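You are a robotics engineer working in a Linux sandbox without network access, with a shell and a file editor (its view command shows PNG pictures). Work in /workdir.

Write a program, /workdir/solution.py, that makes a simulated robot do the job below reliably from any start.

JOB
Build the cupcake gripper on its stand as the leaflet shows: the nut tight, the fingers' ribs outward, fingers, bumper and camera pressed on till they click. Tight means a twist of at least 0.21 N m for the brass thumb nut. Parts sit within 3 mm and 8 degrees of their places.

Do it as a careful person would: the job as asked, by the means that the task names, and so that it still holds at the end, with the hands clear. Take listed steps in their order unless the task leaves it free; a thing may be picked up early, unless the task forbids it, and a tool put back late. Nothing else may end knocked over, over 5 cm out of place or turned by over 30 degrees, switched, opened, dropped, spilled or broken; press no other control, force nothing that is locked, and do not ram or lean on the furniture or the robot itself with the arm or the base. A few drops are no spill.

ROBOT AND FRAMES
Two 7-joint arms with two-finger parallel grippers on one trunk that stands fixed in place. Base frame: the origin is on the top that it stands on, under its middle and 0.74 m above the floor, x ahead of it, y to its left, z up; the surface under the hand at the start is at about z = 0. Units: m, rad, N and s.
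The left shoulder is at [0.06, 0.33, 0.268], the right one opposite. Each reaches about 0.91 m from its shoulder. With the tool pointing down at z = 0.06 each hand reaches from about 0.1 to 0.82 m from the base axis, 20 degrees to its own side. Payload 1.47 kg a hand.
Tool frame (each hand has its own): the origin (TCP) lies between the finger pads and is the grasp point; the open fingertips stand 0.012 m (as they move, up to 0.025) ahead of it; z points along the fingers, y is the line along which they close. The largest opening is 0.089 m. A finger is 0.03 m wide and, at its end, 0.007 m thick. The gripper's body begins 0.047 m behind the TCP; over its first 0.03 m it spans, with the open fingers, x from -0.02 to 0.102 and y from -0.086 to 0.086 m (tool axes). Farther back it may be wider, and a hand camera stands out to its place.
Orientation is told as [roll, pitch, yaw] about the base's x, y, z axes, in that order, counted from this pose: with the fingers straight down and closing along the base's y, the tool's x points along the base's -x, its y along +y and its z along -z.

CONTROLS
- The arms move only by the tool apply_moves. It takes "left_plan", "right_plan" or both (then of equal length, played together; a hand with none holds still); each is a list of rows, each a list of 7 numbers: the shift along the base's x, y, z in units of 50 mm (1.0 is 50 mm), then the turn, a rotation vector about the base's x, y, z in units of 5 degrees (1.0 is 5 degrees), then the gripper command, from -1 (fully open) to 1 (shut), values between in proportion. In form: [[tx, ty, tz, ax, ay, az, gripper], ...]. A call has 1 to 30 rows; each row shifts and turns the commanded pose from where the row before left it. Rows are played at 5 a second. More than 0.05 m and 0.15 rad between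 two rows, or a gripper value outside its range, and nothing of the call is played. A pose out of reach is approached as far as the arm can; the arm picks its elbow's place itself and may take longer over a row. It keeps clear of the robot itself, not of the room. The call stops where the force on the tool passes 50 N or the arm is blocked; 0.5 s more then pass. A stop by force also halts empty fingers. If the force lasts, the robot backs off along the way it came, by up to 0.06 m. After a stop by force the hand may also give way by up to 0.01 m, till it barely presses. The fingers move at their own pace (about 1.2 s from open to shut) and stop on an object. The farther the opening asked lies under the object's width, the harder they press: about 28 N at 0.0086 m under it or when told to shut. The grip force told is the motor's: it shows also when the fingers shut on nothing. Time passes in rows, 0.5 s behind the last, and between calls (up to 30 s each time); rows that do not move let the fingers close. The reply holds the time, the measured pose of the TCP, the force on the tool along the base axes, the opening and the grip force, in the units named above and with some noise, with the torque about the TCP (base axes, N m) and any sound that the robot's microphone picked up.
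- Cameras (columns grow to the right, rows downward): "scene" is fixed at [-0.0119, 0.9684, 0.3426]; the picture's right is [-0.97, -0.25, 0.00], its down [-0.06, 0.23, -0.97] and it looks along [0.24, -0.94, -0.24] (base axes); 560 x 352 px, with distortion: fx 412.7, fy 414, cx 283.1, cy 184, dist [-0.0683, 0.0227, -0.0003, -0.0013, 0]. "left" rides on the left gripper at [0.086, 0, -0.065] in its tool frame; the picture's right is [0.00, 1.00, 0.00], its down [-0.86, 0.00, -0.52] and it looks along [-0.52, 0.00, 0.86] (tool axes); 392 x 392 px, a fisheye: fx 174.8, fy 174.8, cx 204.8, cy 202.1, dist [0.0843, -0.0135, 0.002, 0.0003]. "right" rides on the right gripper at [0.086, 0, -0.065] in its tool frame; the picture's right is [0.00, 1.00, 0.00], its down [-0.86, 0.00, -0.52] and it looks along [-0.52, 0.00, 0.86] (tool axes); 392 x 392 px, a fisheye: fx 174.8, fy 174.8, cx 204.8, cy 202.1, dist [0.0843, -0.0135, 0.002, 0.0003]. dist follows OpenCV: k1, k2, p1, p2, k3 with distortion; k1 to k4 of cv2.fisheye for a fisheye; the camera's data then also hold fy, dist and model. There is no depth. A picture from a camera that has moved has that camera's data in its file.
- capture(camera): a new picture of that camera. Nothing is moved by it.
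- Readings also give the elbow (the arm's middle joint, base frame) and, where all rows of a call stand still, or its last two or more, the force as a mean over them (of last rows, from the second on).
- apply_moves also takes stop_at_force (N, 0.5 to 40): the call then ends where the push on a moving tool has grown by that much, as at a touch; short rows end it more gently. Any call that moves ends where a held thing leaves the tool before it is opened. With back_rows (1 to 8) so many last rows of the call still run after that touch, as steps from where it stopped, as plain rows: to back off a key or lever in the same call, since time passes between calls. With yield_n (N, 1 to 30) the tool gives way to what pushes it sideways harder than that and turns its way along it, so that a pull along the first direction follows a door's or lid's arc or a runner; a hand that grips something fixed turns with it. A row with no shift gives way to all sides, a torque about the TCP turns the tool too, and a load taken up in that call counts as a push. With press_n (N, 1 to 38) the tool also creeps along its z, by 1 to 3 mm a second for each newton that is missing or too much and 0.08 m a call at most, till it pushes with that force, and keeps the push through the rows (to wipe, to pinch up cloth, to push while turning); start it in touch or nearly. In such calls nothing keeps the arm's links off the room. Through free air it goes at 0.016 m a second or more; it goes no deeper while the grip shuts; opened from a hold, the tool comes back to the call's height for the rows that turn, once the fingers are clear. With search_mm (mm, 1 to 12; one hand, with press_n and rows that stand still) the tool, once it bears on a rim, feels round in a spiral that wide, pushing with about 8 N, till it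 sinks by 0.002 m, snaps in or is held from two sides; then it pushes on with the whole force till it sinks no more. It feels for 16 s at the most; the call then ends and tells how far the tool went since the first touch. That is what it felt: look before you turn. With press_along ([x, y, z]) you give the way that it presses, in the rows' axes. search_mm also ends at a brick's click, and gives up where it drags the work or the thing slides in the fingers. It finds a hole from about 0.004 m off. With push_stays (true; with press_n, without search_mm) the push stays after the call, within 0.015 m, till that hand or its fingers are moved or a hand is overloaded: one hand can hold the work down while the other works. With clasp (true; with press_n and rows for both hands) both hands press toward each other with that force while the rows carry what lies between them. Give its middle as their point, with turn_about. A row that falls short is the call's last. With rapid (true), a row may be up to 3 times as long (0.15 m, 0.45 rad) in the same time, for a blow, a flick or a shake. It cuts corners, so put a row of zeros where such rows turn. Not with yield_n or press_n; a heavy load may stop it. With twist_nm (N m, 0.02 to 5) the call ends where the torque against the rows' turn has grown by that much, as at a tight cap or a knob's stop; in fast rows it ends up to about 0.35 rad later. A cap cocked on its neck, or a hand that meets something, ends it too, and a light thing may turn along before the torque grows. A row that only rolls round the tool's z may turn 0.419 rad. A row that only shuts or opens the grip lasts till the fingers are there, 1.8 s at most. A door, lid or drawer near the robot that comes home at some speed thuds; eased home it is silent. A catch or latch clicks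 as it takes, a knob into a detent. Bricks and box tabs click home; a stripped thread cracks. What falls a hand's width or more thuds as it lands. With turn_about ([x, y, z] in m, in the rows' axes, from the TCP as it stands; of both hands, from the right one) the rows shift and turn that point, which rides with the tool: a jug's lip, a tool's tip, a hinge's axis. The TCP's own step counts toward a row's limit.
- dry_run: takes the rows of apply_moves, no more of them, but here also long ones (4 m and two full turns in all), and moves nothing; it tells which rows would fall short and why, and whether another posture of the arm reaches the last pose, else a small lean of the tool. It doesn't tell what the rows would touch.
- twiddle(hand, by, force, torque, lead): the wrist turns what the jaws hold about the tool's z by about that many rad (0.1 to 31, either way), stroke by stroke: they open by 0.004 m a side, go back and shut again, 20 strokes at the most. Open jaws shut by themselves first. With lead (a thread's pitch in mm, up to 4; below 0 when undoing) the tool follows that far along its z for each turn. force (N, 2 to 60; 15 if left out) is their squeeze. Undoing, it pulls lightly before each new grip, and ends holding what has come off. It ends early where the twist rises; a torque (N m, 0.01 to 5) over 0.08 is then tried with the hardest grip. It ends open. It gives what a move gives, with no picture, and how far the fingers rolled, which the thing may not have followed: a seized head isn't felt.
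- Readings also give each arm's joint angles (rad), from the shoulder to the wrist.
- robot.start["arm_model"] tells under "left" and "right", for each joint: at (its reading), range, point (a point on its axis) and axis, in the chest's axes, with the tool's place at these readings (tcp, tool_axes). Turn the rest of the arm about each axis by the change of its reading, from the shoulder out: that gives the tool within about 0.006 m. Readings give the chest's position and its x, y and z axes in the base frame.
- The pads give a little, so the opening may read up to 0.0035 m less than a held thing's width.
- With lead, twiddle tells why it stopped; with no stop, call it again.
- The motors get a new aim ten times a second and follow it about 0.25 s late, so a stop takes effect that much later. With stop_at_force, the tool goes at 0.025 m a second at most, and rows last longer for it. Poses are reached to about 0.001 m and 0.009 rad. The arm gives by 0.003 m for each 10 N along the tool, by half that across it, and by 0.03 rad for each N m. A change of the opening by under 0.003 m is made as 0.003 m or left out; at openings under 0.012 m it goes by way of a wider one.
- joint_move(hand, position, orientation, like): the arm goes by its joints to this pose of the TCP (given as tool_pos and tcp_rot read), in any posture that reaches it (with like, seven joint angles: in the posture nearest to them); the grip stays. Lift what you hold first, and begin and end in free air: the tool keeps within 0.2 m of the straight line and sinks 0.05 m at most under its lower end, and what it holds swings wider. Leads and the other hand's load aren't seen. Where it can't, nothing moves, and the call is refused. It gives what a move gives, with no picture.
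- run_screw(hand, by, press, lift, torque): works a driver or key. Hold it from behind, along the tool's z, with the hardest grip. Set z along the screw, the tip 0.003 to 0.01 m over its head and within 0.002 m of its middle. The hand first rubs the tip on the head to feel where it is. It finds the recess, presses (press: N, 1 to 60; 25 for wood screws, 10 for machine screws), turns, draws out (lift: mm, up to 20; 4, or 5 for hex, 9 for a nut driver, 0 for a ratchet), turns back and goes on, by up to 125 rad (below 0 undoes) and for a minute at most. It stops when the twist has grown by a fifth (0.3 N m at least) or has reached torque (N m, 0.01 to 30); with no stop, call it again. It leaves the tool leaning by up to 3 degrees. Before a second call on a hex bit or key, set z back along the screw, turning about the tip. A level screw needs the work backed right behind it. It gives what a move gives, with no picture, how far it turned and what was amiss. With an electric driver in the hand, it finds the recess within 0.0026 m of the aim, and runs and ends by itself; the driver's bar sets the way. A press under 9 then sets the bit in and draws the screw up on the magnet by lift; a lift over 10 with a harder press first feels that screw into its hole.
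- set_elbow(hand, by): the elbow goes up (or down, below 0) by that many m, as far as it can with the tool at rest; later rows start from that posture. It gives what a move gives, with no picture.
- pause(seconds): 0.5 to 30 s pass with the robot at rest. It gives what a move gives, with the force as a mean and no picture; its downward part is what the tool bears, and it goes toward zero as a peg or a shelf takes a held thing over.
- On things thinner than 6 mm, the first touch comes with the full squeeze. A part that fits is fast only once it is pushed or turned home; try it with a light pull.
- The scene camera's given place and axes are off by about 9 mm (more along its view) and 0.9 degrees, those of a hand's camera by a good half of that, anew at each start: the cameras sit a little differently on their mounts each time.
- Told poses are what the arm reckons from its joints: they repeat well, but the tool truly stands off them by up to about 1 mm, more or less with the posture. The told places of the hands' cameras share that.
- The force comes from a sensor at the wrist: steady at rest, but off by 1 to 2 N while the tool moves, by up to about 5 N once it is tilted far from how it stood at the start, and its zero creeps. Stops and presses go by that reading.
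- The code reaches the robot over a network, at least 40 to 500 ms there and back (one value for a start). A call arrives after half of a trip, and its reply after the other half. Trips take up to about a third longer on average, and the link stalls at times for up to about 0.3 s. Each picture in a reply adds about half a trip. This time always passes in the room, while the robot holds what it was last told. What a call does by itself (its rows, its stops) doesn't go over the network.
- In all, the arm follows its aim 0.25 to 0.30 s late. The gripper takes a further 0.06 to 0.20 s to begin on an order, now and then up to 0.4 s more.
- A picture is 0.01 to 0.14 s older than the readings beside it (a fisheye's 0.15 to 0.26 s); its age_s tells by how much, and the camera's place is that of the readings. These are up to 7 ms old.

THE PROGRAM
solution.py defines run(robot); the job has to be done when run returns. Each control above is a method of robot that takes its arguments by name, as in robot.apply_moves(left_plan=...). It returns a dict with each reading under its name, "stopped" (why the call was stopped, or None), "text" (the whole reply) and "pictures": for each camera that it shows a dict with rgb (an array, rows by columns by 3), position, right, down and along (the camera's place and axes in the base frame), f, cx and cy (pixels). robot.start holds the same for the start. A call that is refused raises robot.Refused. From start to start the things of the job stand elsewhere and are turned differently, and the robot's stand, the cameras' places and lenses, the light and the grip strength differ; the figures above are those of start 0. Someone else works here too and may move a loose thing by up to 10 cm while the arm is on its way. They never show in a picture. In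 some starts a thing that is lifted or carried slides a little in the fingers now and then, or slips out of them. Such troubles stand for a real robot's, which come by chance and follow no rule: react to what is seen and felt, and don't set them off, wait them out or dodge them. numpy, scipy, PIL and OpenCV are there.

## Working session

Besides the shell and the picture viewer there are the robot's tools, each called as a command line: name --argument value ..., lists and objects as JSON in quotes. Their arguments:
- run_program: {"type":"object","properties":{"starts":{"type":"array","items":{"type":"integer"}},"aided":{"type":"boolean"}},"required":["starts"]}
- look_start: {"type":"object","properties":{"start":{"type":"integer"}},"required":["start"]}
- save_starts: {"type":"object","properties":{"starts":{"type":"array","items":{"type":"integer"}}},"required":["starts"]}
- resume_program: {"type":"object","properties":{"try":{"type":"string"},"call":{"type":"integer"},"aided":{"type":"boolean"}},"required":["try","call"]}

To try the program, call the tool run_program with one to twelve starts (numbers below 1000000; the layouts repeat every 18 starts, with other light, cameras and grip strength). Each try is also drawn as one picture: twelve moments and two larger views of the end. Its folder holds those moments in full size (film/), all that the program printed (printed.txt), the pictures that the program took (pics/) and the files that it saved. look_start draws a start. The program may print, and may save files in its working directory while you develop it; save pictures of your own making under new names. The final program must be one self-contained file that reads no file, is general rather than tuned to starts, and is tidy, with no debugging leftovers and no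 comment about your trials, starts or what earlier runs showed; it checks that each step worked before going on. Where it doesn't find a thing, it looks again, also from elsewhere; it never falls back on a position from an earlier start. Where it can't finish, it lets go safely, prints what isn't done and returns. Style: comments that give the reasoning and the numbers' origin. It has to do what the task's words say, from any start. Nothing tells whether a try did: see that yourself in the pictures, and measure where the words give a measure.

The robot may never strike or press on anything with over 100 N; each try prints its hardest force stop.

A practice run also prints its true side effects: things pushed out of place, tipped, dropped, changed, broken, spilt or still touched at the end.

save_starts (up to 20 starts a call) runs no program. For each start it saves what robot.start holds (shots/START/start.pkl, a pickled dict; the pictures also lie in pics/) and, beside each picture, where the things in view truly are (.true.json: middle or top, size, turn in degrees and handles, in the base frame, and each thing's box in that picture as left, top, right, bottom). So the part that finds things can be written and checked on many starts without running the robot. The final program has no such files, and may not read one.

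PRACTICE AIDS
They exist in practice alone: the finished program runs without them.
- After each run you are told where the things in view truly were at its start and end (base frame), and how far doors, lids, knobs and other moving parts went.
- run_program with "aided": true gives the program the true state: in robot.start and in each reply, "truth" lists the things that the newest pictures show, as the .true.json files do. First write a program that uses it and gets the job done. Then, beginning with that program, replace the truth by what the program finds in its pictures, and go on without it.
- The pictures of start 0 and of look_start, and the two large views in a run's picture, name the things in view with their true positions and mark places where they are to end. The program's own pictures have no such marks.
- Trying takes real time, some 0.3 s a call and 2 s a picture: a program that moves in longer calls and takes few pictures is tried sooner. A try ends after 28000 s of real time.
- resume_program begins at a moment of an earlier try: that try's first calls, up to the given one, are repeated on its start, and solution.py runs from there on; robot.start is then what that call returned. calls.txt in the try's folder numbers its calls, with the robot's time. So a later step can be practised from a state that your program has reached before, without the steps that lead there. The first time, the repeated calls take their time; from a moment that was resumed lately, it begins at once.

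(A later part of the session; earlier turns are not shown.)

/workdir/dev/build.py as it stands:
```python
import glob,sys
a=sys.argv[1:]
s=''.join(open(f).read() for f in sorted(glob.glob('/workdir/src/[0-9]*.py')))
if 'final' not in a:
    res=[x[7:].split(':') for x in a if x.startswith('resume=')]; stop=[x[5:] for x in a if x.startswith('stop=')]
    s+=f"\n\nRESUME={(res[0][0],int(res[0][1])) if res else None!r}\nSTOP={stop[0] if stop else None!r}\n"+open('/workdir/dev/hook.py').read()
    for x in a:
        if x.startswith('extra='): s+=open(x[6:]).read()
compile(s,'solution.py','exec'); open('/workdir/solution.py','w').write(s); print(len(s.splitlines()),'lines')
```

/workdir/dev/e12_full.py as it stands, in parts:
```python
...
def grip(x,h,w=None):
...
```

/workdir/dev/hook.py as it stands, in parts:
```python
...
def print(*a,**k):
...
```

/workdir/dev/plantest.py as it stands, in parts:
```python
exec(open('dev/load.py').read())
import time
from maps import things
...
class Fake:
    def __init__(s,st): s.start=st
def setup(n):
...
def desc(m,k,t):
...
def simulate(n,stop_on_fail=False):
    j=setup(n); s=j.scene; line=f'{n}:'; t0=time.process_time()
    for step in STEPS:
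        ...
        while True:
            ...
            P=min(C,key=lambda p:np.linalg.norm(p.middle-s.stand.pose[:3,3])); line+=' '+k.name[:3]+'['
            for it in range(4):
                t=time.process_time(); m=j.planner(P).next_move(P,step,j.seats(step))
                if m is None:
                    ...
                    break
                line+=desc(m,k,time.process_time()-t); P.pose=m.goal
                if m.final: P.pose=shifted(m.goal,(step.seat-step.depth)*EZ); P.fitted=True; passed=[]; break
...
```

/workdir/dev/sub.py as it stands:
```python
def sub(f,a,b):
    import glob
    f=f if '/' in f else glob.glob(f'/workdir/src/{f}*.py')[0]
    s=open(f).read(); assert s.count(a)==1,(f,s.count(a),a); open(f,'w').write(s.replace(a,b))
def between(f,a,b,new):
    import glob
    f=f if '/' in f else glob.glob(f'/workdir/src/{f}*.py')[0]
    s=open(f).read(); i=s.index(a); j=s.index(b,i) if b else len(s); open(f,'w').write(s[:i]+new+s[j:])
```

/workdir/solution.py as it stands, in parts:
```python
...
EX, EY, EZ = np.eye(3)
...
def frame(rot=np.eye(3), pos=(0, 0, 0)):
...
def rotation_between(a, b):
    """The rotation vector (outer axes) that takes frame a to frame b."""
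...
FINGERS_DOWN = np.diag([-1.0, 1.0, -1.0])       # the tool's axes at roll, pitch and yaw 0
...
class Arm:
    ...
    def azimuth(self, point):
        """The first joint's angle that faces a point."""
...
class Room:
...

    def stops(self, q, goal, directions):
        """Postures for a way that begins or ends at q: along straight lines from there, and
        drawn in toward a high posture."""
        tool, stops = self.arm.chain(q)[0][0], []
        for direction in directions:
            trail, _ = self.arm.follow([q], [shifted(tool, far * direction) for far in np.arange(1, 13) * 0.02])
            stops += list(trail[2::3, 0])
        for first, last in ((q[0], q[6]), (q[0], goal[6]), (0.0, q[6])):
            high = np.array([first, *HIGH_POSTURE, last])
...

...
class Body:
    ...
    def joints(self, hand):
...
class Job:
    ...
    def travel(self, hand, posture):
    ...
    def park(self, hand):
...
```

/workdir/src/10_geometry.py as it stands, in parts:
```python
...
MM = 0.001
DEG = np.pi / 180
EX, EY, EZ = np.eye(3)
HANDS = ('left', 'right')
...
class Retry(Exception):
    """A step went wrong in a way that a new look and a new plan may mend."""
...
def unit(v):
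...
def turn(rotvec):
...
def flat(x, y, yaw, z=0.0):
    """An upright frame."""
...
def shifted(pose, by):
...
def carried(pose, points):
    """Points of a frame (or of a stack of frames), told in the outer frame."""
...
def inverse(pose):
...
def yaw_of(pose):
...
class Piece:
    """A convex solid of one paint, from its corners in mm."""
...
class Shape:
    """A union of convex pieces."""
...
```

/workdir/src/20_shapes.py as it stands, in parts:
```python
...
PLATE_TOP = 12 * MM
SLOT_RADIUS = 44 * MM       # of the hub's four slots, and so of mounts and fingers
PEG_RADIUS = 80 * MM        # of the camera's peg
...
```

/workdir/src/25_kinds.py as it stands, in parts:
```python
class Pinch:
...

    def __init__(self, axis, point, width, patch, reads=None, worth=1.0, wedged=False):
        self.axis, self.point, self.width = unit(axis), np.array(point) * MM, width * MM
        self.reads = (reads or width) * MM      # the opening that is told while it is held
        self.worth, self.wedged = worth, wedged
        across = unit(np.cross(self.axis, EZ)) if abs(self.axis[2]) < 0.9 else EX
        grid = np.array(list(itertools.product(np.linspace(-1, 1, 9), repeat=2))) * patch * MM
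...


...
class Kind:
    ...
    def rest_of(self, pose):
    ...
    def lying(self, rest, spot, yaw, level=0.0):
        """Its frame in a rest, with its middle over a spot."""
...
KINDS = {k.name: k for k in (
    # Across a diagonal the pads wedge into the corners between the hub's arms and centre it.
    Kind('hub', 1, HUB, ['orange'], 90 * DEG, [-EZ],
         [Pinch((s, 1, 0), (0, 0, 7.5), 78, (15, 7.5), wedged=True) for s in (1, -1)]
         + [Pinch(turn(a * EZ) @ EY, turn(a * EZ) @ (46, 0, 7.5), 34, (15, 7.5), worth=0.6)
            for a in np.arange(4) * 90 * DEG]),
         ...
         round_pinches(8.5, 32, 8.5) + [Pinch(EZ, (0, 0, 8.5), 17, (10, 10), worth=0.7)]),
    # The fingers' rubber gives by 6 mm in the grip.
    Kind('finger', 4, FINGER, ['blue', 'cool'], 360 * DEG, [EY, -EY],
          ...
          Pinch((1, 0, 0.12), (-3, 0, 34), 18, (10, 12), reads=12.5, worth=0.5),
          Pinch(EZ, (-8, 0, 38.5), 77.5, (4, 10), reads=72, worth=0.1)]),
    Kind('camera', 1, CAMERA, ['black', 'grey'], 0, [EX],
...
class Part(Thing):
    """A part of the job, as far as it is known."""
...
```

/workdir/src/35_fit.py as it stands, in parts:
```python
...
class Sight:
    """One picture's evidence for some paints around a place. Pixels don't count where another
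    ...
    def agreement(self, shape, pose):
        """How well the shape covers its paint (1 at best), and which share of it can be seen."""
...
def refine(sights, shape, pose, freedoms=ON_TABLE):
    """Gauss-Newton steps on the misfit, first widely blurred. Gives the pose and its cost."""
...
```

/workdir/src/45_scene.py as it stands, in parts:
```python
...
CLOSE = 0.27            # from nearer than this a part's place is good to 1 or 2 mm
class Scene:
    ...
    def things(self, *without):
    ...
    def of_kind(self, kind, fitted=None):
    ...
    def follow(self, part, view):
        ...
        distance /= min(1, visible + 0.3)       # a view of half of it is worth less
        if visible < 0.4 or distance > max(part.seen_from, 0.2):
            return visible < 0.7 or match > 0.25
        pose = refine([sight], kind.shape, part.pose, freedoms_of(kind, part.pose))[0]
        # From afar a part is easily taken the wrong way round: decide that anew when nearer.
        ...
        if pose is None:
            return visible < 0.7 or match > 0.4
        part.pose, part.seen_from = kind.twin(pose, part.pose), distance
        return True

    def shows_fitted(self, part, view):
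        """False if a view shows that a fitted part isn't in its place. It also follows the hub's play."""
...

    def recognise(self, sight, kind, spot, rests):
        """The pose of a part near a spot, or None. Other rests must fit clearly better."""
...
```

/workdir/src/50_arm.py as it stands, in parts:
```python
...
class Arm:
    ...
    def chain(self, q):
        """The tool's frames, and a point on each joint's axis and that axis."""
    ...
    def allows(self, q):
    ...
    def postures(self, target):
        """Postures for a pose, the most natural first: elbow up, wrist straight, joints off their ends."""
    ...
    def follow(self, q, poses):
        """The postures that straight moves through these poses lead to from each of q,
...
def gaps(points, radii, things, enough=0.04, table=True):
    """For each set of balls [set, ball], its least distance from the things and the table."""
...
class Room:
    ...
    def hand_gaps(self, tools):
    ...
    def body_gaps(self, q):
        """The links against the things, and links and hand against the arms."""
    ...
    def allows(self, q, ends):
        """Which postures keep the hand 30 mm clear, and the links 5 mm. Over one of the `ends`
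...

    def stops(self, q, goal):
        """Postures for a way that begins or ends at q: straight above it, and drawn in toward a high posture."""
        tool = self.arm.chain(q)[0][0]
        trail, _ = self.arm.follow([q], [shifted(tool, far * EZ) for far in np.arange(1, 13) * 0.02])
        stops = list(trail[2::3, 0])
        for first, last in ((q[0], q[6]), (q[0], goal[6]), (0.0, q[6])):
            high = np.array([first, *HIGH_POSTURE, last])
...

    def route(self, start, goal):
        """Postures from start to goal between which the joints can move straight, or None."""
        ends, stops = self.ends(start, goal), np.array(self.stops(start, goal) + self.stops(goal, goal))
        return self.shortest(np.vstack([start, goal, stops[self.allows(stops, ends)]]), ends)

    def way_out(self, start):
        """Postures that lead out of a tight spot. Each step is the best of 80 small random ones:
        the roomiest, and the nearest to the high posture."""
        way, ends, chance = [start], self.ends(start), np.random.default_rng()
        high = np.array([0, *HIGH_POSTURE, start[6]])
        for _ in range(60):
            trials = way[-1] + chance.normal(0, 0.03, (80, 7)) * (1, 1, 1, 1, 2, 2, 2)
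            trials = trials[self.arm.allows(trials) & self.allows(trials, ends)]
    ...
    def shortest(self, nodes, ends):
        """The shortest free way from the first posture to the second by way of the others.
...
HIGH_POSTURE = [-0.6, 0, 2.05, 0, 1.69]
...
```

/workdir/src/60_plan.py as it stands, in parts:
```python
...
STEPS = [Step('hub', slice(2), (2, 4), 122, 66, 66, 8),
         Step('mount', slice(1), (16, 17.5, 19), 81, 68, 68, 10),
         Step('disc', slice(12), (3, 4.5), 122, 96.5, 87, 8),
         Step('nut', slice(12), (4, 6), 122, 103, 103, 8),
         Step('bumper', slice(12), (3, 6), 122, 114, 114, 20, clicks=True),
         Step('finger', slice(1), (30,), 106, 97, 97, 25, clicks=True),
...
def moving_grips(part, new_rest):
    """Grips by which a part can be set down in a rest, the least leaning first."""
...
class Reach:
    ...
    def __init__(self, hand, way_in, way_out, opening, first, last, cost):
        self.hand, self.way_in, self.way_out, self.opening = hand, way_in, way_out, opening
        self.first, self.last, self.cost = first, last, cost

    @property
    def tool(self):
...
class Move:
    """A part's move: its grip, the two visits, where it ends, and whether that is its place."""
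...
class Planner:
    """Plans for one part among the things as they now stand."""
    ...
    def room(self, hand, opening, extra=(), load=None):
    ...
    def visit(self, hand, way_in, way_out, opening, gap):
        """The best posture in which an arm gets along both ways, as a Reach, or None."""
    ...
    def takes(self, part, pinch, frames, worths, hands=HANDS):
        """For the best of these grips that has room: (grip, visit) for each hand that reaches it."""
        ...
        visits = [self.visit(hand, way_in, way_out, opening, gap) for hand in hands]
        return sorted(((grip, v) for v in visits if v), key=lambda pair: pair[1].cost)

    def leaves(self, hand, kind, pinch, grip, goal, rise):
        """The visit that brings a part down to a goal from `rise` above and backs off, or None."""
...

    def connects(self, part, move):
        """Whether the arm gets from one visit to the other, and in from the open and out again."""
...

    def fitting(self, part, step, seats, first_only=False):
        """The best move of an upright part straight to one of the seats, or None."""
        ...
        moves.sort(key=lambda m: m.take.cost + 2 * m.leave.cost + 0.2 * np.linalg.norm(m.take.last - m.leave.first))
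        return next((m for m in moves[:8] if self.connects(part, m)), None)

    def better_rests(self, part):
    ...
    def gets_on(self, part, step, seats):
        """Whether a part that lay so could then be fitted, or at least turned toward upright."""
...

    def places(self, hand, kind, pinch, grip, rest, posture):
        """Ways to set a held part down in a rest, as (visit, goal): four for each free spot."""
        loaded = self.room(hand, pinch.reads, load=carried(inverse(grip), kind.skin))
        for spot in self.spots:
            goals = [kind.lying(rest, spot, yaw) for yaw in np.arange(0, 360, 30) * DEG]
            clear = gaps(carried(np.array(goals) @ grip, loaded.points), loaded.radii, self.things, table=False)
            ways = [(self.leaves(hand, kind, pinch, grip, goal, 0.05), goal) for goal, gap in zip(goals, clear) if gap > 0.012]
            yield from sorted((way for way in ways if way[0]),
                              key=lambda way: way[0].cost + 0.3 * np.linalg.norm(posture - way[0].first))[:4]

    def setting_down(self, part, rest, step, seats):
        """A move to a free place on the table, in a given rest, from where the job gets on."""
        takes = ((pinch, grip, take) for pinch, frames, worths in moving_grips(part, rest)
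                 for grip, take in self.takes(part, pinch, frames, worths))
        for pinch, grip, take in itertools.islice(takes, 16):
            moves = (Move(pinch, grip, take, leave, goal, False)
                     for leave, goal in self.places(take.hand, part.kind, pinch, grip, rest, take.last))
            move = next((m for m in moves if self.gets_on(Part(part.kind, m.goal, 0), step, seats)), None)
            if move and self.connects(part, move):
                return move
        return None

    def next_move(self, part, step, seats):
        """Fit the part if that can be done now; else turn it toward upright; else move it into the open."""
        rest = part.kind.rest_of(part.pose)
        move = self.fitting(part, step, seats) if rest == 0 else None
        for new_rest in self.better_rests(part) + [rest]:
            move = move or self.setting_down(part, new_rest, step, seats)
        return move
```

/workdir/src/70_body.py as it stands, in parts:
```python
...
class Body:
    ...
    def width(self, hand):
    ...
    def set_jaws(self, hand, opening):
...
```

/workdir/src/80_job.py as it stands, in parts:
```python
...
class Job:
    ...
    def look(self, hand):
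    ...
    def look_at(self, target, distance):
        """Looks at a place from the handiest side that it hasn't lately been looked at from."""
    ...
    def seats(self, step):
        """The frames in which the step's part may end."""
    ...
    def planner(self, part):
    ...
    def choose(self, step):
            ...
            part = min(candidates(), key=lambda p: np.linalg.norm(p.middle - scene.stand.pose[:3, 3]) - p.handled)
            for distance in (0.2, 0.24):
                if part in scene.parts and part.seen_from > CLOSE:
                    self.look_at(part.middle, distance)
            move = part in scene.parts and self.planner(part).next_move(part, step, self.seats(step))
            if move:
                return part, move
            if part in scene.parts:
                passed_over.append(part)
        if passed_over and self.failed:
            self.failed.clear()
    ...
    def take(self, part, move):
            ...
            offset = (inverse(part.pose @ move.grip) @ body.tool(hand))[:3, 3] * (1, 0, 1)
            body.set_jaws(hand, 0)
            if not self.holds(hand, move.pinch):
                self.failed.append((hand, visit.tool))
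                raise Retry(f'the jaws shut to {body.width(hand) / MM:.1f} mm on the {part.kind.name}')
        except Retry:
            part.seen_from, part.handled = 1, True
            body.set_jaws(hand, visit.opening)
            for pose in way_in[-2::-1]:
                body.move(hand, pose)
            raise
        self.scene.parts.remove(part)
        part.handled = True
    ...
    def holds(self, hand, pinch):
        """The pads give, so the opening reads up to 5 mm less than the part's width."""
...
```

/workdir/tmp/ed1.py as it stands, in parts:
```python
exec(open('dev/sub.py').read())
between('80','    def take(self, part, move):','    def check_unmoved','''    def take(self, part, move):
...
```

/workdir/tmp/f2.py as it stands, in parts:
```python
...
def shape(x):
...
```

```bash
cd /workdir; export OMP_NUM_THREADS=1; cat > tmp/e.py <<'E'
exec(open('dev/sub.py').read())
sub('20','SLOT_RADIUS = 44 * MM ','SLOT_RADIUS = 45 * MM ')
between('45','    def shows_fitted(','    def recognise(','''    def follow_hub(self, view):
        """The hub has about 2 degrees of play on the stand, and all that is on it turns along."""
        riders, axis = [p for p in self.parts if p.fitted and p.kind.name != 'camera'], self.stand.pose
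        whole = Shape(*[Piece(carried(inverse(axis) @ p.pose, piece.corners) / MM, piece.paint)
                        for p in riders for piece in p.shape.pieces])
        sight = Sight(view, riders[0].middle, 0.095, ['orange'], self.things(*riders), riders[0].pose[2, 3])
        pose = refine([sight], whole, axis)[0]
        play = yaw_of(inverse(axis) @ pose)
        if sight.agreement(whole, pose)[0] > 0.55 and abs(play) < 6 * DEG:
            for rider in riders:
                rider.pose = axis @ flat(0, 0, play) @ inverse(axis) @ rider.pose

    def shows_fitted(self, part, view):
        """False if a view shows that a fitted part isn't in its place."""
        self.follow_hub(view)
        sight = self.sight(view, part.kind, part.middle, part, level=part.pose[2, 3] + 0.012)
        match, visible = sight.agreement(part.shape, part.pose)
        return match > 0.5 or visible < 0.2

''')
sub('45','''        if visible < 0.4 or distance > max(part.seen_from, 0.2):
            return visible < 0.7 or match > 0.25
''','''        if visible < 0.4 or distance > max(part.seen_from, 0.2):
            return visible * (0.45 - match) < 0.15      # the more of it shows, the better it has to match
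''')
sub('45','''            return visible < 0.7 or match > 0.4
''','''            return visible * (0.6 - match) < 0.15
''')
sub('25','''    def __init__(self, axis, point, width, patch, reads=None, worth=1.0, wedged=False):''','''    def __init__(self, axis, point, width, patch, reads=None, worth=1.0, wedged=False, shut=0):''')
sub('25','''        self.worth, self.wedged = worth, wedged
''','''        self.worth, self.wedged, self.shut = worth, wedged, shut * MM       # shut: the opening to ask for
''')
sub('25','''    # The fingers' rubber gives by 6 mm in the grip.''','''    # The fingers' rubber gives by 6 mm in the grip. Lengthwise a finger bends, so the jaws stop short.''')
sub('25','''77.5, (4, 10), reads=72, worth=0.1)''','''77.5, (4, 10), reads=66, worth=0.1, shut=64)''')
sub('80','''            body.set_jaws(hand, 0)
            if not self.holds(hand, move.pinch):
                self.failed.append((hand, visit.tool))
                raise Retry(f'the jaws shut to {body.width(hand) / MM:.1f} mm on the {part.kind.name}')
        except Retry:
            part.seen_from, part.handled = 1, True
            body.set_jaws(hand, visit.opening)
            for pose in way_in[-2::-1]:
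                body.move(hand, pose)
            raise
''','''            body.set_jaws(hand, move.pinch.shut)
            if not self.holds(hand, move.pinch):
                self.failed.append((hand, visit.tool))
                raise Retry(f'the jaws shut to {body.width(hand) / MM:.1f} mm on the {part.kind.name}')
        except Retry:
            part.seen_from, part.handled = 1, True
            if body.width(hand) < 4 * MM:       # nothing is there: it has to be found anew
                self.scene.parts.remove(part)
            body.set_jaws(hand, visit.opening)
            body.move(hand, *way_in[-2::-1])
            self.look(hand)
            raise
''')
sub('80','''            for distance in (0.2, 0.24):
                if part in scene.parts and part.seen_from > CLOSE:
                    self.look_at(part.middle, distance)
            move = part in scene.parts and self.planner(part).next_move(part, step, self.seats(step))
            if move:
                return part, move
            if part in scene.parts:
                passed_over.append(part)
''','''            for _ in range(2):      # where no move is found, the part may have been seen wrongly
                for distance in (0.2, 0.24):
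                    if part in scene.parts and part.seen_from > CLOSE:
                        self.look_at(part.middle, distance)
                move = part in scene.parts and self.planner(part).next_move(part, step, self.seats(step))
                if move:
                    return part, move
                part.seen_from = 1
            if part in scene.parts:
                passed_over.append(part)
''')
E
python3 tmp/e.py; python3 dev/build.py; (python3 dev/plantest.py 0 1 2 3 4 5 6 7 8 > tmp/p1.txt 2>&1 &  python3 dev/plantest.py 9 10 11 12 13 14 15 16 17 > tmp/p2.txt 2>&1; wait); cat tmp/p1.txt tmp/p2.txt
```

```text
2142 lines
Still running in the background as job /tmp/bash_jobs.1000/ec712d72b8d4 (pid 4579).
```

```bash
cd /workdir; cat tmp/p1.txt tmp/p2.txt
```

```text
0: hub[r] mou[rp0/9,r] mou[r] mou[l(c1.5)] mou[lp0/20(c2.9),r] dis[lp10,r] nut[r] bum[l] fin[lp1,rp1/25(C1.7),l] fin[rp1,lp1/25(C1.8),r] fin[rp1/24(C1.7),l] fin[rp1/24(C1.7),l] cam[lp0/45,l/15] 35
1: hub[r] mou[l] mou[r] mou[r] mou[lp0/34(c2.6),l] dis[l] nut[l(c1.8)] bum[r] fin[rp1,lp2/45(c1.7)(t10),l] fin[rp1/24(C2.2),l] fin[rp1/24(C1.9),l] fin[rp1(c2.9),lp2/25(c1.5),l] cam[rp1/28,l/15] 47
2: hub[r] mou[lp2,l] mou[r] mou[r] mou[lp0/20(c2.1),r] dis[l] nut[r] bum[l] fin[rp1,lp2/35,l] fin[rp1/24(C1.9),l] fin[lp1/24(C3.1),l] fin[rp2/45(c3.3),l] cam[rp0/45,l/15] 28
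3: hub[r] mou[r] mou[r] mou[rp0,r] mou[l] dis[l] nut[l] bum[lp4,r] fin[rp1,lp2/35(c1.8),l] fin[lp1,rp1/25(C2.1),l] fin[lp1/24(C1.8),l] fin[rp1/24(C1.7),l] cam[rp0/24,l/15] 40
4: hub[r] mou[lp0/20,r] mou[lp2,l] mou[l] mou[r] dis[lp0/10(t8),r] nut[l] bum[r] fin[rp2/45,r] fin[rp2/45(c2.8),r] fin[rp2/45(c3.4)(t6),r] fin[rp1(c2.9),rp1(C1.9)(t12),lp1(t6),lp2/45(t8),LOOP] cam[lp0/34(c1.9)(C1.6),l/15] 78
5: hub[r] mou[l] mou[lp2/20(c3.1),r] mou[l] mou[l(c3.2)] dis[l] nut[rp0/34(c2.8)(t21),l] bum[l] fin[lp1,lp1/25(C2.1),r] fin[lp1,rp1/25(C2.4),l] fin[lp1/24(C3.1),l] fin[rp1/24(c3.1)(C1.8),l] cam[rp11/28(c2.4),l/15] 61
9: hub[rp2(C1.8),r(c1.7)] mou[r] mou[l] mou[rp0/19,r] mou[rp2/20(c3.0)(t8),r] dis[l] nut[r] bum[r] fin[lp1,rp2/65(c3.8),r] fin[rp1/24(C2.0),r] fin[rp1/24(C4.1),l] fin[rp1/24(C1.6),l] cam[rp0/45(c1.9),l/15] 49
10: hub[r] mou[lp0/9,l] mou[l] mou[lp0/20(c2.1),r] mou[rp2/45(c2.5),l] dis[rp0/34(c2.8)(t14),l] nut[r] bum[l] fin[rp1/24(C2.2),r] fin[rp1/24(C1.7),l] fin[lp1/24,l] fin[rp1,lp1/25(C1.6),r] cam[lp0/45,r/15] 49
11: hub[rp5(C2.3),r(c3.0)] mou[lp2,l] mou[l] mou[rp0/20(c2.3)(C2.2)(t6),l] mou[lp0/45(c1.7)(t26),r] dis[r] nut[r] bum[l] fin[lp1,rp1/25(C2.4),l] fin[lp1/24(C1.8),l] fin[lp1/24(C2.2),l] fin[rp1/24(C2.1),l] cam[rp0/45(c2.1),l/15] 68
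12: hub[r] mou[l] mou[l(c1.5)] mou[l] mou[l] dis[FAIL@[0.297 0.175 0.005](t16)] nut[lp0/9(c3.2)(t13),l] bum[r] fin[lp1,rp1/25(C3.7),l] fin[lp1/24(C1.6),l] fin[lp1/20(c3.1)(t6),lp1/25(C1.6)(t6),r] fin[rp1/44(c3.7)(C1.9)(t7),rp2/45(c2.3),l] cam[lp0/45(c2.0),r/15] 80
13: hub[r] mou[rp2,r] mou[rp0/9,r] mou[r] mou[l] dis[r] nut[l] bum[l] fin[lp1,rp1/25(c2.5)(C1.8),r] fin[lp1/24(C3.8),r] fin[rp1/24(C1.8),l] fin[rp2/34(c3.3),l] cam[rp0/24,l/15] 31
14: hub[r] mou[l] mou[l] mou[rp0/34(c2.1),r] mou[r] dis[FAIL@[ 0.259 -0.255  0.005](t23)] nut[r] bum[r] fin[rp1/24(C2.2),r(c3.1)] fin[rp1/24(C2.2),r(c3.1)] fin[lp1/24(C2.0),r] fin[rp1/20,lp1/25(C2.1),l] cam[rp1/28,l/15] 52
15: hub[r] mou[rp0/35(c2.2),r(c1.6)] mou[rp0/20(c2.9),r(c1.6)] mou[lp0/20(c3.0),r(c1.8)] mou[rp0/9(c2.0),r(c1.6)] dis[r] nut[l] bum[r] fin[rp1/24(C1.8),r] fin[rp1/10(C3.2),rp2/45(c2.4),r] fin[rp1/24(c1.6)(C1.8),r] fin[rp1/24(c1.8)(C1.6),r] cam[rp0/34(c1.5)(C1.7),l/15] 36
16: hub[l] mou[rp0/34,l] mou[rp0/20(c3.0),r] mou[r] mou[l] dis[rp0/9(c2.1),l] nut[r] bum[rp0/35(c3.0)(t8),l] fin[rp1/10,lp2/35,l] fin[rp1/24,r] fin[rp1/24(C1.7),r] fin[rp1/24(C2.1),r(c2.2)] cam[rp0/45(c2.6),rp0(c1.5)(t11),l/15(C1.9)] 62
17: hub[r] mou[lp0/20(c2.1),r] mou[rp0/20,r] mou[l] mou[lp0/34(c2.9),r] dis[r] nut[r] bum[l] fin[lp1/24(C2.0),r] fin[lp1/24(C2.0),r] fin[lp1,lp1/25(C2.0),r] fin[lp1/24(C2.0),r] cam[rp0/55(c3.1)(t8),l/15] 43
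```

```bash
cd /workdir; export OMP_NUM_THREADS=1; cat tmp/p1.txt | tail -3; cat tmp/dbg.py; pkill -f plantest; cat > tmp/d2.py <<'E'
__name__='x'; exec(open('dev/plantest.py').read())
n=int(sys.argv[1]); j=setup(n); s=j.scene
P=s.of_kind(KINDS[sys.argv[2]])[0]; pl=j.planner(P); print(P.middle,[ (p.kind.name,(p.middle*1000).round()) for p in s.parts if 0<np.linalg.norm(p.middle-P.middle)<0.12],s.stand.pose[:2,3])
for pinch,frames,w in itertools.islice(moving_grips(P,0),0,400,3):
    T=P.pose@frames[0]; lean=np.arccos(-T[2,2])/DEG; out=[]
    for hand in HANDS:
        arm=j.body.arms[hand]; q=arm.postures(T); room=pl.room(hand,0.076)
        out.append((len(q),round(1000*room.body_gaps(q).max()) if len(q) else None))
    print(KINDS[sys.argv[2]].pinches.index(pinch),round(lean),round(np.arctan2(T[1,2],T[0,2])/DEG),round(yaw_of(T)/DEG),round(1000*room.hand_gaps(T[None])[0]),out,len(pl.takes(P,pinch,frames,w)),end=' | ')
E
python3 tmp/d2.py 14 disc
```

```text
3: hub[r] mou[r] mou[r] mou[rp0,r] mou[l] dis[l] nut[l] bum[lp4,r] fin[rp1,lp2/35(c1.8),l] fin[lp1,rp1/25(C2.1),l] fin[lp1/24(C1.8),l] fin[rp1/24(C1.7),l] cam[rp0/24,l/15] 40
4: hub[r] mou[lp0/20,r] mou[lp2,l] mou[l] mou[r] dis[lp0/10(t8),r] nut[l] bum[r] fin[rp2/45,r] fin[rp2/45(c2.8),r] fin[rp2/45(c3.4)(t6),r] fin[rp1(c2.9),rp1(C1.9)(t12),lp1(t6),lp2/45(t8),LOOP] cam[lp0/34(c1.9)(C1.6),l/15] 78
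5: hub[r] mou[l] mou[lp2/20(c3.1),r] mou[l] mou[l(c3.2)] dis[l] nut[rp0/34(c2.8)(t21),l] bum[l] fin[lp1,lp1/25(C2.1),r] fin[lp1,rp1/25(C2.4),l] fin[lp1/24(C3.1),l] fin[rp1/24(c3.1)(C1.8),l] cam[rp11/28(c2.4),l/15] 61
import sys; A=sys.argv[1:]; sys.argv=['x']
exec(open('/workdir/dev/plantest.py').read().replace("if __name__=='__main__':","if 0:"))
n=int(A[0]); j,P,step=simulate(n,True); pl=j.planner(P); print(P.middle,yaw_of(P.pose)/DEG,len(pl.spots))
print(j.body.arms['left'].low.round(2),j.body.arms['left'].high.round(2))
for rest in pl.better_rests(P)+[P.kind.rest_of(P.pose)]:
  for pinch,frames,worths in moving_grips(P,rest):
    tools=P.pose@frames; shut=pl.room('left',pinch.reads).hand_gaps(tools); op=pl.room('left',pinch.width+0.007,[P]).hand_gaps(tools)
    T=pl.takes(P,pinch,frames,worths); s=f"rest{rest} p{P.kind.pinches.index(pinch)} z{tools[0,:3,2].round(2)} x{tools[0,:3,0].round(1)} shut{shut.max()*1000:.1f} open{np.minimum(shut,op).max()*1000:.1f} takes{[(v.hand,round(v.cost,1)) for _,v in T]}"
    if not T and np.minimum(shut,op).max()>LEAST_GAP:
        t=tools[np.minimum(shut,op).argmax()]
        for h in HANDS:
            q=j.body.arms[h].postures(t); s+=f" {h[0]}{len(q)}"+(f":{pl.room(h,0.04).body_gaps(q).max()*1000:.0f}" if len(q) else '')
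    for g,v in T:
        s+=f" route_in={pl.room(v.hand,v.opening).route(j.rest[v.hand],v.first) is not None} out={pl.room(v.hand,pinch.reads,load=carried(inverse(g),P.kind.skin)).route(v.last,j.rest[v.hand]) is not None} q{v.last.round(1)}"
    print(s)
[ 0.259  -0.255   0.0045] [('finger', array([ 357., -301.,   12.]))] [ 0.34 -0.13]
0 0 0 154 2 [(7, 18), (0, None)] 1 | 1 0 0 -11 1 [(13, 18), (0, None)] 1 | 3 0 0 -161 5 [(7, 18), (0, None)] 0 | 4 0 0 34 7 [(7, 18), (0, None)] 1 | 6 0 0 -116 7 [(11, 18), (0, None)] 1 | 7 0 0 79 7 [(8, 18), (0, None)] 1 | 9 0 0 -71 7 [(12, 18), (0, None)] 1 | 10 0 0 124 7 [(11, 18), (0, None)] 1 | 0 10 154 154 2 [(7, 40), (4, 40)] 2 | 0 10 -26 -26 1 [(10, -11), (0, None)] 0 | 1 10 -11 169 4 [(11, -20), (0, None)] 0 | 2 10 -176 4 0 [(10, 40), (8, 40)] 2 | 3 10 -161 -161 3 [(9, 29), (8, 40)] 1 | 3 10 19 19 6 [(9, -29), (0, None)] 0 | 4 10 34 -146 7 [(9, -27), (0, None)] 0 | 5 10 -131 49 1 [(10, 40), (9, 40)] 2 | 6 10 -116 -116 7 [(10, 40), (3, 40)] 2 | 6 10 64 64 7 [(6, -13), (0, None)] 0 | 7 10 79 -101 7 [(9, -3), (0, None)] 0 | 8 10 -86 94 7 [(10, 35), (2, 40)] 2 | 9 10 -71 -71 7 [(13, 24), (0, None)] 1 | 9 10 109 109 7 [(8, 21), (0, None)] 1 | 10 10 124 -56 7 [(10, 33), (3, 38)] 2 | 11 10 -41 139 0 [(9, 0), (0, None)] 0 | 0 20 154 154 4 [(6, 40), (4, 40)] 2 | 0 20 -26 -26 4 [(12, -27), (0, None)] 0 | 1 20 -11 169 3 [(10, -46), (0, None)] 0 | 2 20 -176 4 2 [(7, 40), (9, 40)] 2 | 3 20 -161 -161 6 [(9, 26), (8, 40)] 1 | 3 20 19 19 5 [(10, -64), (0, None)] 0 | 4 20 34 -146 6 [(8, -61), (0, None)] 0 | 5 20 -131 49 -4 [(10, 40), (9, 40)] 0 | 6 20 -116 -116 6 [(11, 40), (3, 40)] 2 | 6 20 64 64 6 [(7, -32), (0, None)] 0 | 7 20 79 -101 6 [(10, -11), (0, None)] 0 | 8 20 -86 94 6 [(17, 40), (7, 40)] 2 | 9 20 -71 -71 6 [(16, 35), (2, 40)] 2 | 9 20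 109 109 6 [(2, 31), (3, 40)] 1 | 10 20 124 -56 5 [(7, 40), (6, 40)] 1 | 11 20 -41 139 0 [(12, -7), (0, None)] 0 | 0 35 154 154 6 [(0, None), (4, 40)] 1 | 0 35 -26 -26 4 [(10, -36), (0, None)] 0 | 1 35 -11 169 -3 [(11, -71), (0, None)] 0 | 2 35 -176 4 -3 [(7, 40), (7, 40)] 0 | 3 35 -161 -161 2 [(9, 38), (4, 38)] 2 | 3 35 19 19 6 [(9, -116), (0, None)] 0 | 4 35 34 -146 6 [(8, -107), (0, None)] 0 | 5 35 -131 49 -16 [(13, 14), (9, 14)] 0 | 6 35 -116 -116 6 [(10, 10), (3, 10)] 2 | 6 35 64 64 6 [(0, None), (0, None)] 0 | 7 35 79 -101 6 [(0, None), (0, None)] 0 | 8 35 -86 94 4 [(2, 10), (6, 32)] 2 | 9 35 -71 -71 2 [(6, 40), (6, 40)] 2 | 9 35 109 109 6 [(0, None), (5, 40)] 1 | 10 35 124 -56 6 [(0, None), (7, 40)] 1 | 11 35 -41 139 -5 [(6, 1), (0, None)] 0 | 0 45 154 154 6 [(0, None), (6, 40)] 1 | 1 45 -11 -11 3 [(7, -66), (0, None)] 0 | 3 45 -161 -161 -3 [(7, 23), (4, 23)] 0 | 4 45 34 34 5 [(7, -129), (0, None)] 0 | 6 45 -116 -116 -1 [(5, -10), (6, -10)] 0 | 7 45 79 79 6 [(0, None), (0, None)] 0 | 9 45 -71 -71 -3 [(10, 39), (8, 39)] 0 | 10 45 124 124 6 [(0, None), (5, 40)] 1 | 0 55 154 154 2 [(0, None), (7, 40)] 1 | 1 55 -11 -11 2 [(7, -42), (0, None)] 0 | 3 55 -161 -161 -3 [(6, 16), (7, 16)] 0 | 4 55 34 34 -11 [(7, -114), (0, None)] 0 | 6 55 -116 -116 -10 [(7, -26), (5, -26)] 0 | 7 55 79 79 5 [(0, None), (0, None)] 0 | 9 55 -71 -71 -5 [(11, 30), (4, 30)] 0 | 10 55 124 124 5 [(0, None), (3, 40)] 1 | 0 65 154 154 -9 [(0, None), (6, 19)] 0 | 1 65 -11 -11 -8 [(9, -8), (0, None)] 0 | 3 65 -161 -161 -7 [(7, 19), (6, 19)] 0 | 4 65 34 34 -22 [(0, None), (0, None)] 0 | 6 65 -116 -116 -12 [(7, -37), (5, -37)] 0 | 7 65 79 79 4 [(0, None), (2, 40)] 0 | 9 65 -71 -71 -6 [(0, None), (5, 5)] 0 | 10 65 124 124 -2 [(0, None), (8, 19)] 0 | 
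```

```bash
cd /workdir; export OMP_NUM_THREADS=1; cat > tmp/e.py <<'E'
exec(open('dev/sub.py').read())
between('60','    def connects(','    def fitting(','''    def is_open(self, visit, part, pinch, grip, taking):
        """Whether the arm gets to a visit from the high posture, and back there."""
        high = np.array([0, *HIGH_POSTURE, visit.first[6]])
        empty = self.room(visit.hand, visit.opening, [part])
        loaded = self.room(visit.hand, pinch.reads, load=carried(inverse(grip), part.kind.skin))
        before, after = (empty, loaded) if taking else (loaded, empty)
        return before.route(visit.first, high) is not None and after.route(visit.last, high) is not None

''')
sub('60','''        return sorted(((grip, v) for v in visits if v), key=lambda pair: pair[1].cost)
''','''        return sorted(((grip, v) for v in visits if v and self.is_open(v, part, pinch, grip, True)), key=lambda pair: pair[1].cost)
''')
sub('60','''        return next((m for m in moves[:8] if self.connects(part, m)), None)
''','''        return next((m for m in moves if self.is_open(m.leave, Part(part.kind, m.goal, 0), m.pinch, m.grip, False)), None)
''')
between('60','    def places(','    def next_move(','''    def places(self, hand, kind, pinch, grip, rest, posture):
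        """Ways to set a held part down in a rest, as (visit, goal): up to four for each free
        spot, those that strain the arm last."""
        loaded, strained = self.room(hand, pinch.reads, load=carried(inverse(grip), kind.skin)), []

        def usable(ways):
            return (way for way in ways if self.is_open(way[0], Part(kind, way[1], 0), pinch, grip, False))
        for spot in self.spots:
            goals = [kind.lying(rest, spot, yaw) for yaw in np.arange(0, 360, 30) * DEG]
            clear = gaps(carried(np.array(goals) @ grip, loaded.points), loaded.radii, self.things, table=False)
            ways = [(self.leaves(hand, kind, pinch, grip, goal, 0.05), goal) for goal, gap in zip(goals, clear) if gap > 0.012]
            ways = sorted((way for way in ways if way[0]),
                          key=lambda way: way[0].cost + 0.3 * np.linalg.norm(posture - way[0].first))[:4]
            strained += [way for way in ways if way[0].cost > 2.5]
            yield from usable(way for way in ways if way[0].cost <= 2.5)
        yield from usable(sorted(strained, key=lambda way: way[0].cost))

    def setting_down(self, part, rest, step, seats):
        """A move to a free place on the table, in a given rest, from where the job gets on."""
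        takes = ((pinch, grip, take) for pinch, frames, worths in moving_grips(part, rest)
                 for grip, take in self.takes(part, pinch, frames, worths))
        for pinch, grip, take in itertools.islice(takes, 16):
            for leave, goal in self.places(take.hand, part.kind, pinch, grip, rest, take.last):
                if self.gets_on(Part(part.kind, goal, 0), step, seats):
                    return Move(pinch, grip, take, leave, goal, False)
        return None

''')
sub('dev/plantest.py','range(4):\n','range(6):\n')
E
python3 tmp/e.py; (timeout 560 python3 dev/plantest.py 4 12 7 0 1 2 3 5 > tmp/p1.txt 2>&1 &  timeout 560 python3 dev/plantest.py 14 6 8 9 10 11 13 15 16 17 > tmp/p2.txt 2>&1; wait); cat tmp/p1.txt tmp/p2.txt
```

```text
4: hub[r] mou[lp0/20,r] mou[lp2,l] mou[l] mou[r] dis[lp0/10(t8),r(t10)] nut[l(t14)] bum[r] fin[rp1/24(C2.8),l] fin[rp1/24(c2.8)(C1.8),l] fin[rp1/24(c3.2)(C1.8),l] fin[rp1(c2.9),lp1/25(C1.6),r] cam[lp0/34(c1.9)(C1.6),l/15(t9)] 82
12: hub[r] mou[l] mou[l(c1.5)] mou[l] mou[l] dis[FAIL@[0.297 0.175 0.005](t22)] nut[lp0/9(c3.2)(t8),l(t11)] bum[r(t19)] fin[lp1,rp1/25(C3.7),l] fin[lp1/24(C1.6),l] fin[lp1/20(c3.1)(t6),rp1/25(C3.9),l] fin[rp1/44(c3.7)(C1.9)(t6),rp1/25(C3.9),l] cam[lp0/45(c2.0),r/15(t26)] 127
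7: hub[r] mou[r] mou[l] mou[l] mou[rp2/45(c1.9),l] dis[r(t15)] nut[r(t11)] bum[r(t11)] fin[lp2/55(c1.8),r] fin[lp1,rp1/25(C2.3),r] fin[rp1/24(C1.6),l] fin[lp1/24(C2.2),l] cam[rp12/9,lp0/45,r/15(t14)] 79
0: hub[r] mou[rp0/9,r] mou[r] mou[l(c1.5)] mou[lp0/20(c2.9),r] dis[lp10,r(t11)] nut[r(t14)] bum[l(t11)] fin[lp1,rp1/25(C1.7),l] fin[rp1,lp1/25(C1.8),r] fin[rp1/24(C1.7),l] fin[rp1/24(C1.7),l] cam[lp0/45,l/15(t11)] 80
1: hub[r] mou[l] mou[r] mou[r] mou[lp0/34(c2.6),l] dis[l(t16)] nut[l(c1.8)(t6)] bum[r] fin[rp1,lp1/25(C1.6),r] fin[rp1/24(C2.2),l] fin[rp1/24(C1.9),l] fin[rp1(c2.9),lp2/65(c1.8),l] cam[rp1/28,l/15(t8)] 72
2: hub[r] mou[lp2,l] mou[r] mou[r] mou[lp0/20(c2.1),r] dis[l] nut[r] bum[l(t17)] fin[rp1,lp2/35,l] fin[rp1/24(C1.9),l] fin[rp1/24(C1.8),l] fin[rp2/45(c3.3),l] cam[rp0/45,l/15(t10)] 66
14: hub[r] mou[l] mou[l] mou[rp0/34(c2.1),r] mou[r] dis[rp0/9(c3.6)(t19),r(t10)] nut[r] bum[r] fin[rp1/24(C1.6),r] fin[rp1/24(C1.6),r] fin[lp1/24(C2.0),r] fin[rp1/20,rp1/25(c2.0)(C2.4),r(c2.3)] cam[rp1/28,l/15(t8)] 78
```

```bash
cd /workdir; export OMP_NUM_THREADS=1; cat > tmp/d3.py <<'E'
__name__='x'; exec(open('dev/plantest.py').read())
n=int(sys.argv[1]); j=setup(n); s=j.scene
for step in STEPS:
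    if step.kind.name==sys.argv[2]: break
    for P in s.of_kind(step.kind): P.pose=j.seats(step)[0]; P.fitted=True
P=min(s.of_kind(step.kind),key=lambda p:np.linalg.norm(p.middle-s.stand.middle)); pl=j.planner(P); print(P.middle,[ (p.kind.name,(p.middle*1000).round()) for p in s.parts if 0<np.linalg.norm(p.middle-P.middle)<0.15],s.stand.pose[:2,3],s.board.pose[:2,3],np.round(pl.spots,2)[:,:2].tolist())
cnt={}
old=Planner.is_open
def io(self,v,part,pinch,grip,taking):
    t=time.time(); r=old(self,v,part,pinch,grip,taking); k=(v.hand,taking,r); c=cnt.setdefault(k,[0,0]); c[0]+=1; c[1]+=time.time()-t; return r
Planner.is_open=io
for rest in pl.better_rests(P)+[P.kind.rest_of(P.pose)]:
    t=time.time(); G=list(moving_grips(P,rest)); T=list(itertools.islice(((pinch,grip,take) for pinch,frames,worths in G for grip,take in pl.takes(P,pinch,frames,worths)),4))
    print('rest',rest,len(G),len(T),round(time.time()-t),cnt,flush=True)
    for pinch,grip,take in T[:2]:
        t=time.time(); W=list(itertools.islice(pl.places(take.hand,P.kind,pinch,grip,rest,take.last),6)); t1=time.time()
        print('  ',take.hand,P.kind.pinches.index(pinch),round(take.cost,1),len(W),round(t1-t),[pl.gets_on(Part(P.kind,g,0),step,j.seats(step)) for _,g in W],round(time.time()-t1),flush=True)
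E
(timeout 300 python3 tmp/d3.py 12 disc & timeout 300 python3 tmp/d3.py 6 finger > tmp/p2.txt; wait; cat tmp/p2.txt)
```

```text
[0.297  0.175  0.0045] [('hub', array([360.,  92.,  74.])), ('mount', array([331.,  62.,  87.])), ('mount', array([390., 122.,  87.])), ('mount', array([331., 122.,  87.])), ('nut', array([232., 246.,   8.])), ('bumper', array([216., 107.,   9.]))] [0.36046952 0.0921903 ] [0.463 0.322] [[0.52, 0.18], [0.3, 0.4], [0.36, 0.48], [0.22, 0.46], [0.58, 0.26], [0.26, 0.0]]
rest 0 240 0 16 {('left', True, False): [19, 4.571252107620239], ('right', True, False): [19, 5.599653959274292]}
[0.29350554 0.00983264 0.012     ] [('hub', array([290., -80.,  74.])), ('mount', array([332., -80.,  87.])), ('mount', array([290., -38.,  87.])), ('mount', array([248., -80.,  87.])), ('disc', array([290., -80.,  92.])), ('nut', array([290., -80., 111.])), ('bumper', array([290., -80., 122.]))] [ 0.29 -0.08] [0.2   0.155] [[0.34, 0.1], [0.36, 0.24], [0.2, -0.24], [0.46, 0.26], [0.26, -0.48], [0.3, -0.22]]
rest 0 8 0 0 {}
rest 2 66 4 4 {('left', True, True): [1, 0.29829859733581543], ('right', True, True): [3, 0.9935746192932129], ('left', True, False): [2, 1.1231203079223633]}
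   right 3 0.2 6 1 [True, True, True, True, True, True] 2
   left 3 1.6 6 1 [True, False, True, True, True, True] 2
```

```bash
cd /workdir; export OMP_NUM_THREADS=1; cat > tmp/e.py <<'E'
exec(open('dev/sub.py').read())
sub('50','''    def stops(self, q, goal):
        """Postures for a way that begins or ends at q: straight above it, and drawn in toward a high posture."""
        tool = self.arm.chain(q)[0][0]
        trail, _ = self.arm.follow([q], [shifted(tool, far * EZ) for far in np.arange(1, 13) * 0.02])
        stops = list(trail[2::3, 0])
''','''    def stops(self, q, goal, directions):
        """Postures for a way that begins or ends at q: along straight lines from there, and
        drawn in toward a high posture."""
        tool, stops = self.arm.chain(q)[0][0], []
        for direction in directions:
            trail, _ = self.arm.follow([q], [shifted(tool, far * direction) for far in np.arange(1, 13) * 0.02])
            stops += list(trail[2::3, 0])
''')
between('50','    def route(self','    def way_out(','''    def route(self, start, goal):
        """Postures from start to goal between which the joints can move straight, or None.
        If rising won't get the hand out of a tight spot, it may slant off to any side."""
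        ends = self.ends(start, goal)
        for directions in ([EZ], [EZ] + [turn(a * EZ) @ unit((2, 0, 1)) for a in np.arange(0, 360, 45) * DEG]):
            stops = np.array(self.stops(start, goal, directions) + self.stops(goal, goal, directions))
            way = self.shortest(np.vstack([start, goal, stops[self.allows(stops, ends)]]), ends)
            if way is not None:
                return way
        return None

''')
sub('60','''        return sorted(((grip, v) for v in visits if v and self.is_open(v, part, pinch, grip, True)), key=lambda pair: pair[1].cost)
''','''        return sorted(((grip, v) for v in visits if v), key=lambda pair: pair[1].cost)
''')
between('60','    def is_open(','    def fitting(','''    def is_open(self, visit, part, pinch, grip, taking):
        """Whether the arm gets to a visit from the high posture, and back there."""
        if visit.is_open is None:
            high = np.array([0, *HIGH_POSTURE, visit.first[6]])
            empty = self.room(visit.hand, visit.opening, [part])
            loaded = self.room(visit.hand, pinch.reads, load=carried(inverse(grip), part.kind.skin))
            before, after = (empty, loaded) if taking else (loaded, empty)
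            visit.is_open = before.route(visit.first, high) is not None and after.route(visit.last, high) is not None
        return visit.is_open

''')
sub('60','''        self.first, self.last, self.cost = first, last, cost
''','''        self.first, self.last, self.cost = first, last, cost
        self.is_open = None         # whether there are ways to it and from it, once that is known
''')
sub('60','''        return next((m for m in moves if self.is_open(m.leave, Part(part.kind, m.goal, 0), m.pinch, m.grip, False)), None)
''','''        return next((m for m in moves if self.is_open(m.take, part, m.pinch, m.grip, True)
                     and self.is_open(m.leave, Part(part.kind, m.goal, 0), m.pinch, m.grip, False)), None)
''')
sub('60','''                 for grip, take in self.takes(part, pinch, frames, worths))
        for pinch, grip, take in itertools.islice(takes, 16):''','''                 for grip, take in self.takes(part, pinch, frames, worths) if self.is_open(take, part, pinch, grip, True))
        for pinch, grip, take in itertools.islice(takes, 16):''')
sub('dev/plantest.py',"line+=desc(m,k,time.process_time()-t); P.pose=m.goal","line+=desc(m,k,time.process_time()-t); P.pose=m.goal; os.environ.get('V') and print(line,flush=True)")
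sub('dev/plantest.py',"import time","import time,os")
E
python3 tmp/e.py; (V=1 timeout 200 python3 dev/plantest.py 6 > tmp/p1.txt 2>&1 &  timeout 200 python3 dev/plantest.py 12 14 > tmp/p2.txt 2>&1; wait); tail -1 tmp/p1.txt; cat tmp/p2.txt
```

```text
6: hub[r] mou[lp2,r] mou[rp0/34(c2.7),r] mou[rp0/9,l] mou[l] dis[l] nut[l] bum[l] fin[rp3/9,lp1/25(C1.7),r] fin[rp2/65(c1.6),l] fin[lp1/24(C2.1),r] fin[lp1/24(c1.7)(C2.1),l
12: hub[r] mou[l] mou[l(c1.5)] mou[l] mou[l] dis[r] nut[lp0/9(c3.2),l] bum[r] fin[lp1,rp1/25(C3.7),l] fin[lp1/24(C1.6),l] fin[lp1/20(c3.0)(t6),rp1/25(C4.5),l] fin[rp1/44(c3.7)(C1.9)(t17),rp1/25(C4.5),l] cam[lp0/45(c2.0),r/15] 63
14: hub[r] mou[l] mou[l] mou[rp0/34(c2.1),r] mou[r] dis[l] nut[r] bum[r] fin[rp1/24(C1.6),r] fin[rp1/24(C1.6),r] fin[lp1/24(C2.0),r] fin[rp1/20,rp1/25(c2.0)(C2.4),r(c2.3)] cam[rp1/28,l/15] 27
```

```bash
cd /workdir; export OMP_NUM_THREADS=1; cat > tmp/d4.py <<'E'
__name__='x'; exec(open('dev/plantest.py').read())
n=int(sys.argv[1]); j=setup(n); s=j.scene
for step in STEPS:
    if step.kind.name==sys.argv[2]: break
    for P in s.of_kind(step.kind): P.pose=j.seats(step)[0]; P.fitted=True
P=min(s.of_kind(step.kind),key=lambda p:np.linalg.norm(p.middle-s.stand.middle)); pl=j.planner(P); print(P.middle,yaw_of(P.pose)/DEG,np.round(pl.spots,2)[:,:2].tolist())
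for rest in pl.better_rests(P)+[P.kind.rest_of(P.pose)]:
    t=time.time(); G=list(moving_grips(P,rest)); T=list(itertools.islice(((pinch,grip,take) for pinch,frames,worths in G for grip,take in pl.takes(P,pinch,frames,worths)),5))
    print('rest',rest,len(G),len(T),round(time.time()-t),flush=True)
    for pinch,grip,take in T:
        t=time.time(); o=pl.is_open(take,P,pinch,grip,True); t0=time.time(); W=list(itertools.islice(pl.places(take.hand,P.kind,pinch,grip,rest,take.last),4)); t1=time.time()
        print('  ',take.hand,P.kind.pinches.index(pinch),take.tool[:3,2].round(1),round(take.cost,1),o,round(t0-t,1),len(W),round(t1-t0),[pl.gets_on(Part(P.kind,g,0),step,j.seats(step)) for _,g in W],round(time.time()-t1),flush=True)
E
timeout 300 python3 tmp/d4.py 6 camera
```

```text
[ 0.163 -0.334  0.012] -180.0 [[0.28, -0.3], [0.34, 0.1], [0.3, -0.4], [0.36, 0.24], [0.4, -0.42], [0.36, -0.24]]
rest 0 10 5 0
   right 0 [-0.7  0.1 -0.7] 0.6 True 0.1 4 1 [False, False, False, False] 5
   right 0 [-0.8  0.1 -0.6] 2.5 True 0.2 4 1 [False, False, False, False] 5
   right 0 [-0.6  0.  -0.8] 1.1 True 0.1 4 1 [False, False, False, False] 5
   right 0 [-0.9  0.1 -0.4] 1.8 True 0.2 4 1 [False, False, False, False] 5
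   right 1 [-0.9  0.2 -0.4] 1.8 True 0.1 4 1 [False, False, False, False] 5
rest 1 80 5 1
   right 0 [-0.6  0.  -0.8] 3.2 True 0.1 4 1 [True, True, True, True] 0
   right 0 [-0.6  0.  -0.8] 1.1 True 0.1 4 1 [True, True, True, True] 0
   right 0 [-0.7  0.1 -0.7] 0.6 True 0.1 4 1 [True, True, True, True] 0
   right 0 [-0.8  0.1 -0.6] 2.5 True 0.2 4 1 [True, True, True, True] 0
   right 1 [-0.8  0.2 -0.6] 1.6 True 0.1 4 1 [True, True, True, True] 0
```

```bash
cd /workdir; cat > tmp/x_guard.py <<'E'

def run(robot):
    import re,pickle
    job=Job(robot); b=job.body; out=[]
    for hand,other,sg in (('left','right',-1),('right','left',1)):
        job.park(hand)
        for az in (70,110,150,40):
            arm=b.arms[other]; q=job.rest[other].copy(); q[0]=arm.azimuth(arm.shoulder+turn(sg*az*DEG*EZ)@EX)
            job.travel(other,q)
            T=frame(turn(sg*-150*DEG*EZ)@FINGERS_DOWN,(0.33,sg*0.12,0.33))
            job.travel(hand,b.arms[hand].postures(T)[0])
            S=arm.shoulder*(1,1,0)
            for d in (15,45):
              u=turn(-sg*d*DEG*EZ)@EX
              for z in (0.03,0.08,0.13,0.2,0.3):
                for dy in (0,90):
                    if az!=70 and (dy or z in(0.03,0.3)): continue
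                    t=b.tool(hand); yaw=np.arctan2(u[1],u[0])+np.pi+sg*dy*DEG     # camera away from the shoulder
                    A=frame(turn(yaw*EZ)@FINGERS_DOWN,S+0.27*u+z*EZ)
                    rows=[[*((A-t)[:3,3]/0.05),*(rotation_between(t,A)/(5*DEG)),-0.0]]+[[*(-u*0.006/0.05),0,0,0,0.0]]*29
                    r=robot.dry_run(**{hand+'_plan':[[float(x) for x in r] for r in rows]})
                    txt=[l for l in r['text'].split('\n') if not l.startswith(('left_','right_','chest','time_s'))]
                    out.append((hand,az,d,z,dy,txt,b.joints(hand),b.joints(other)))
            job.park(hand)
        job.travel(other,job.rest[other])
    pickle.dump(out,open('guard.pkl','wb')); print(out[0][5])
E
python3 dev/build.py final; cat tmp/x_guard.py >> solution.py
```

```text
2046 lines
```

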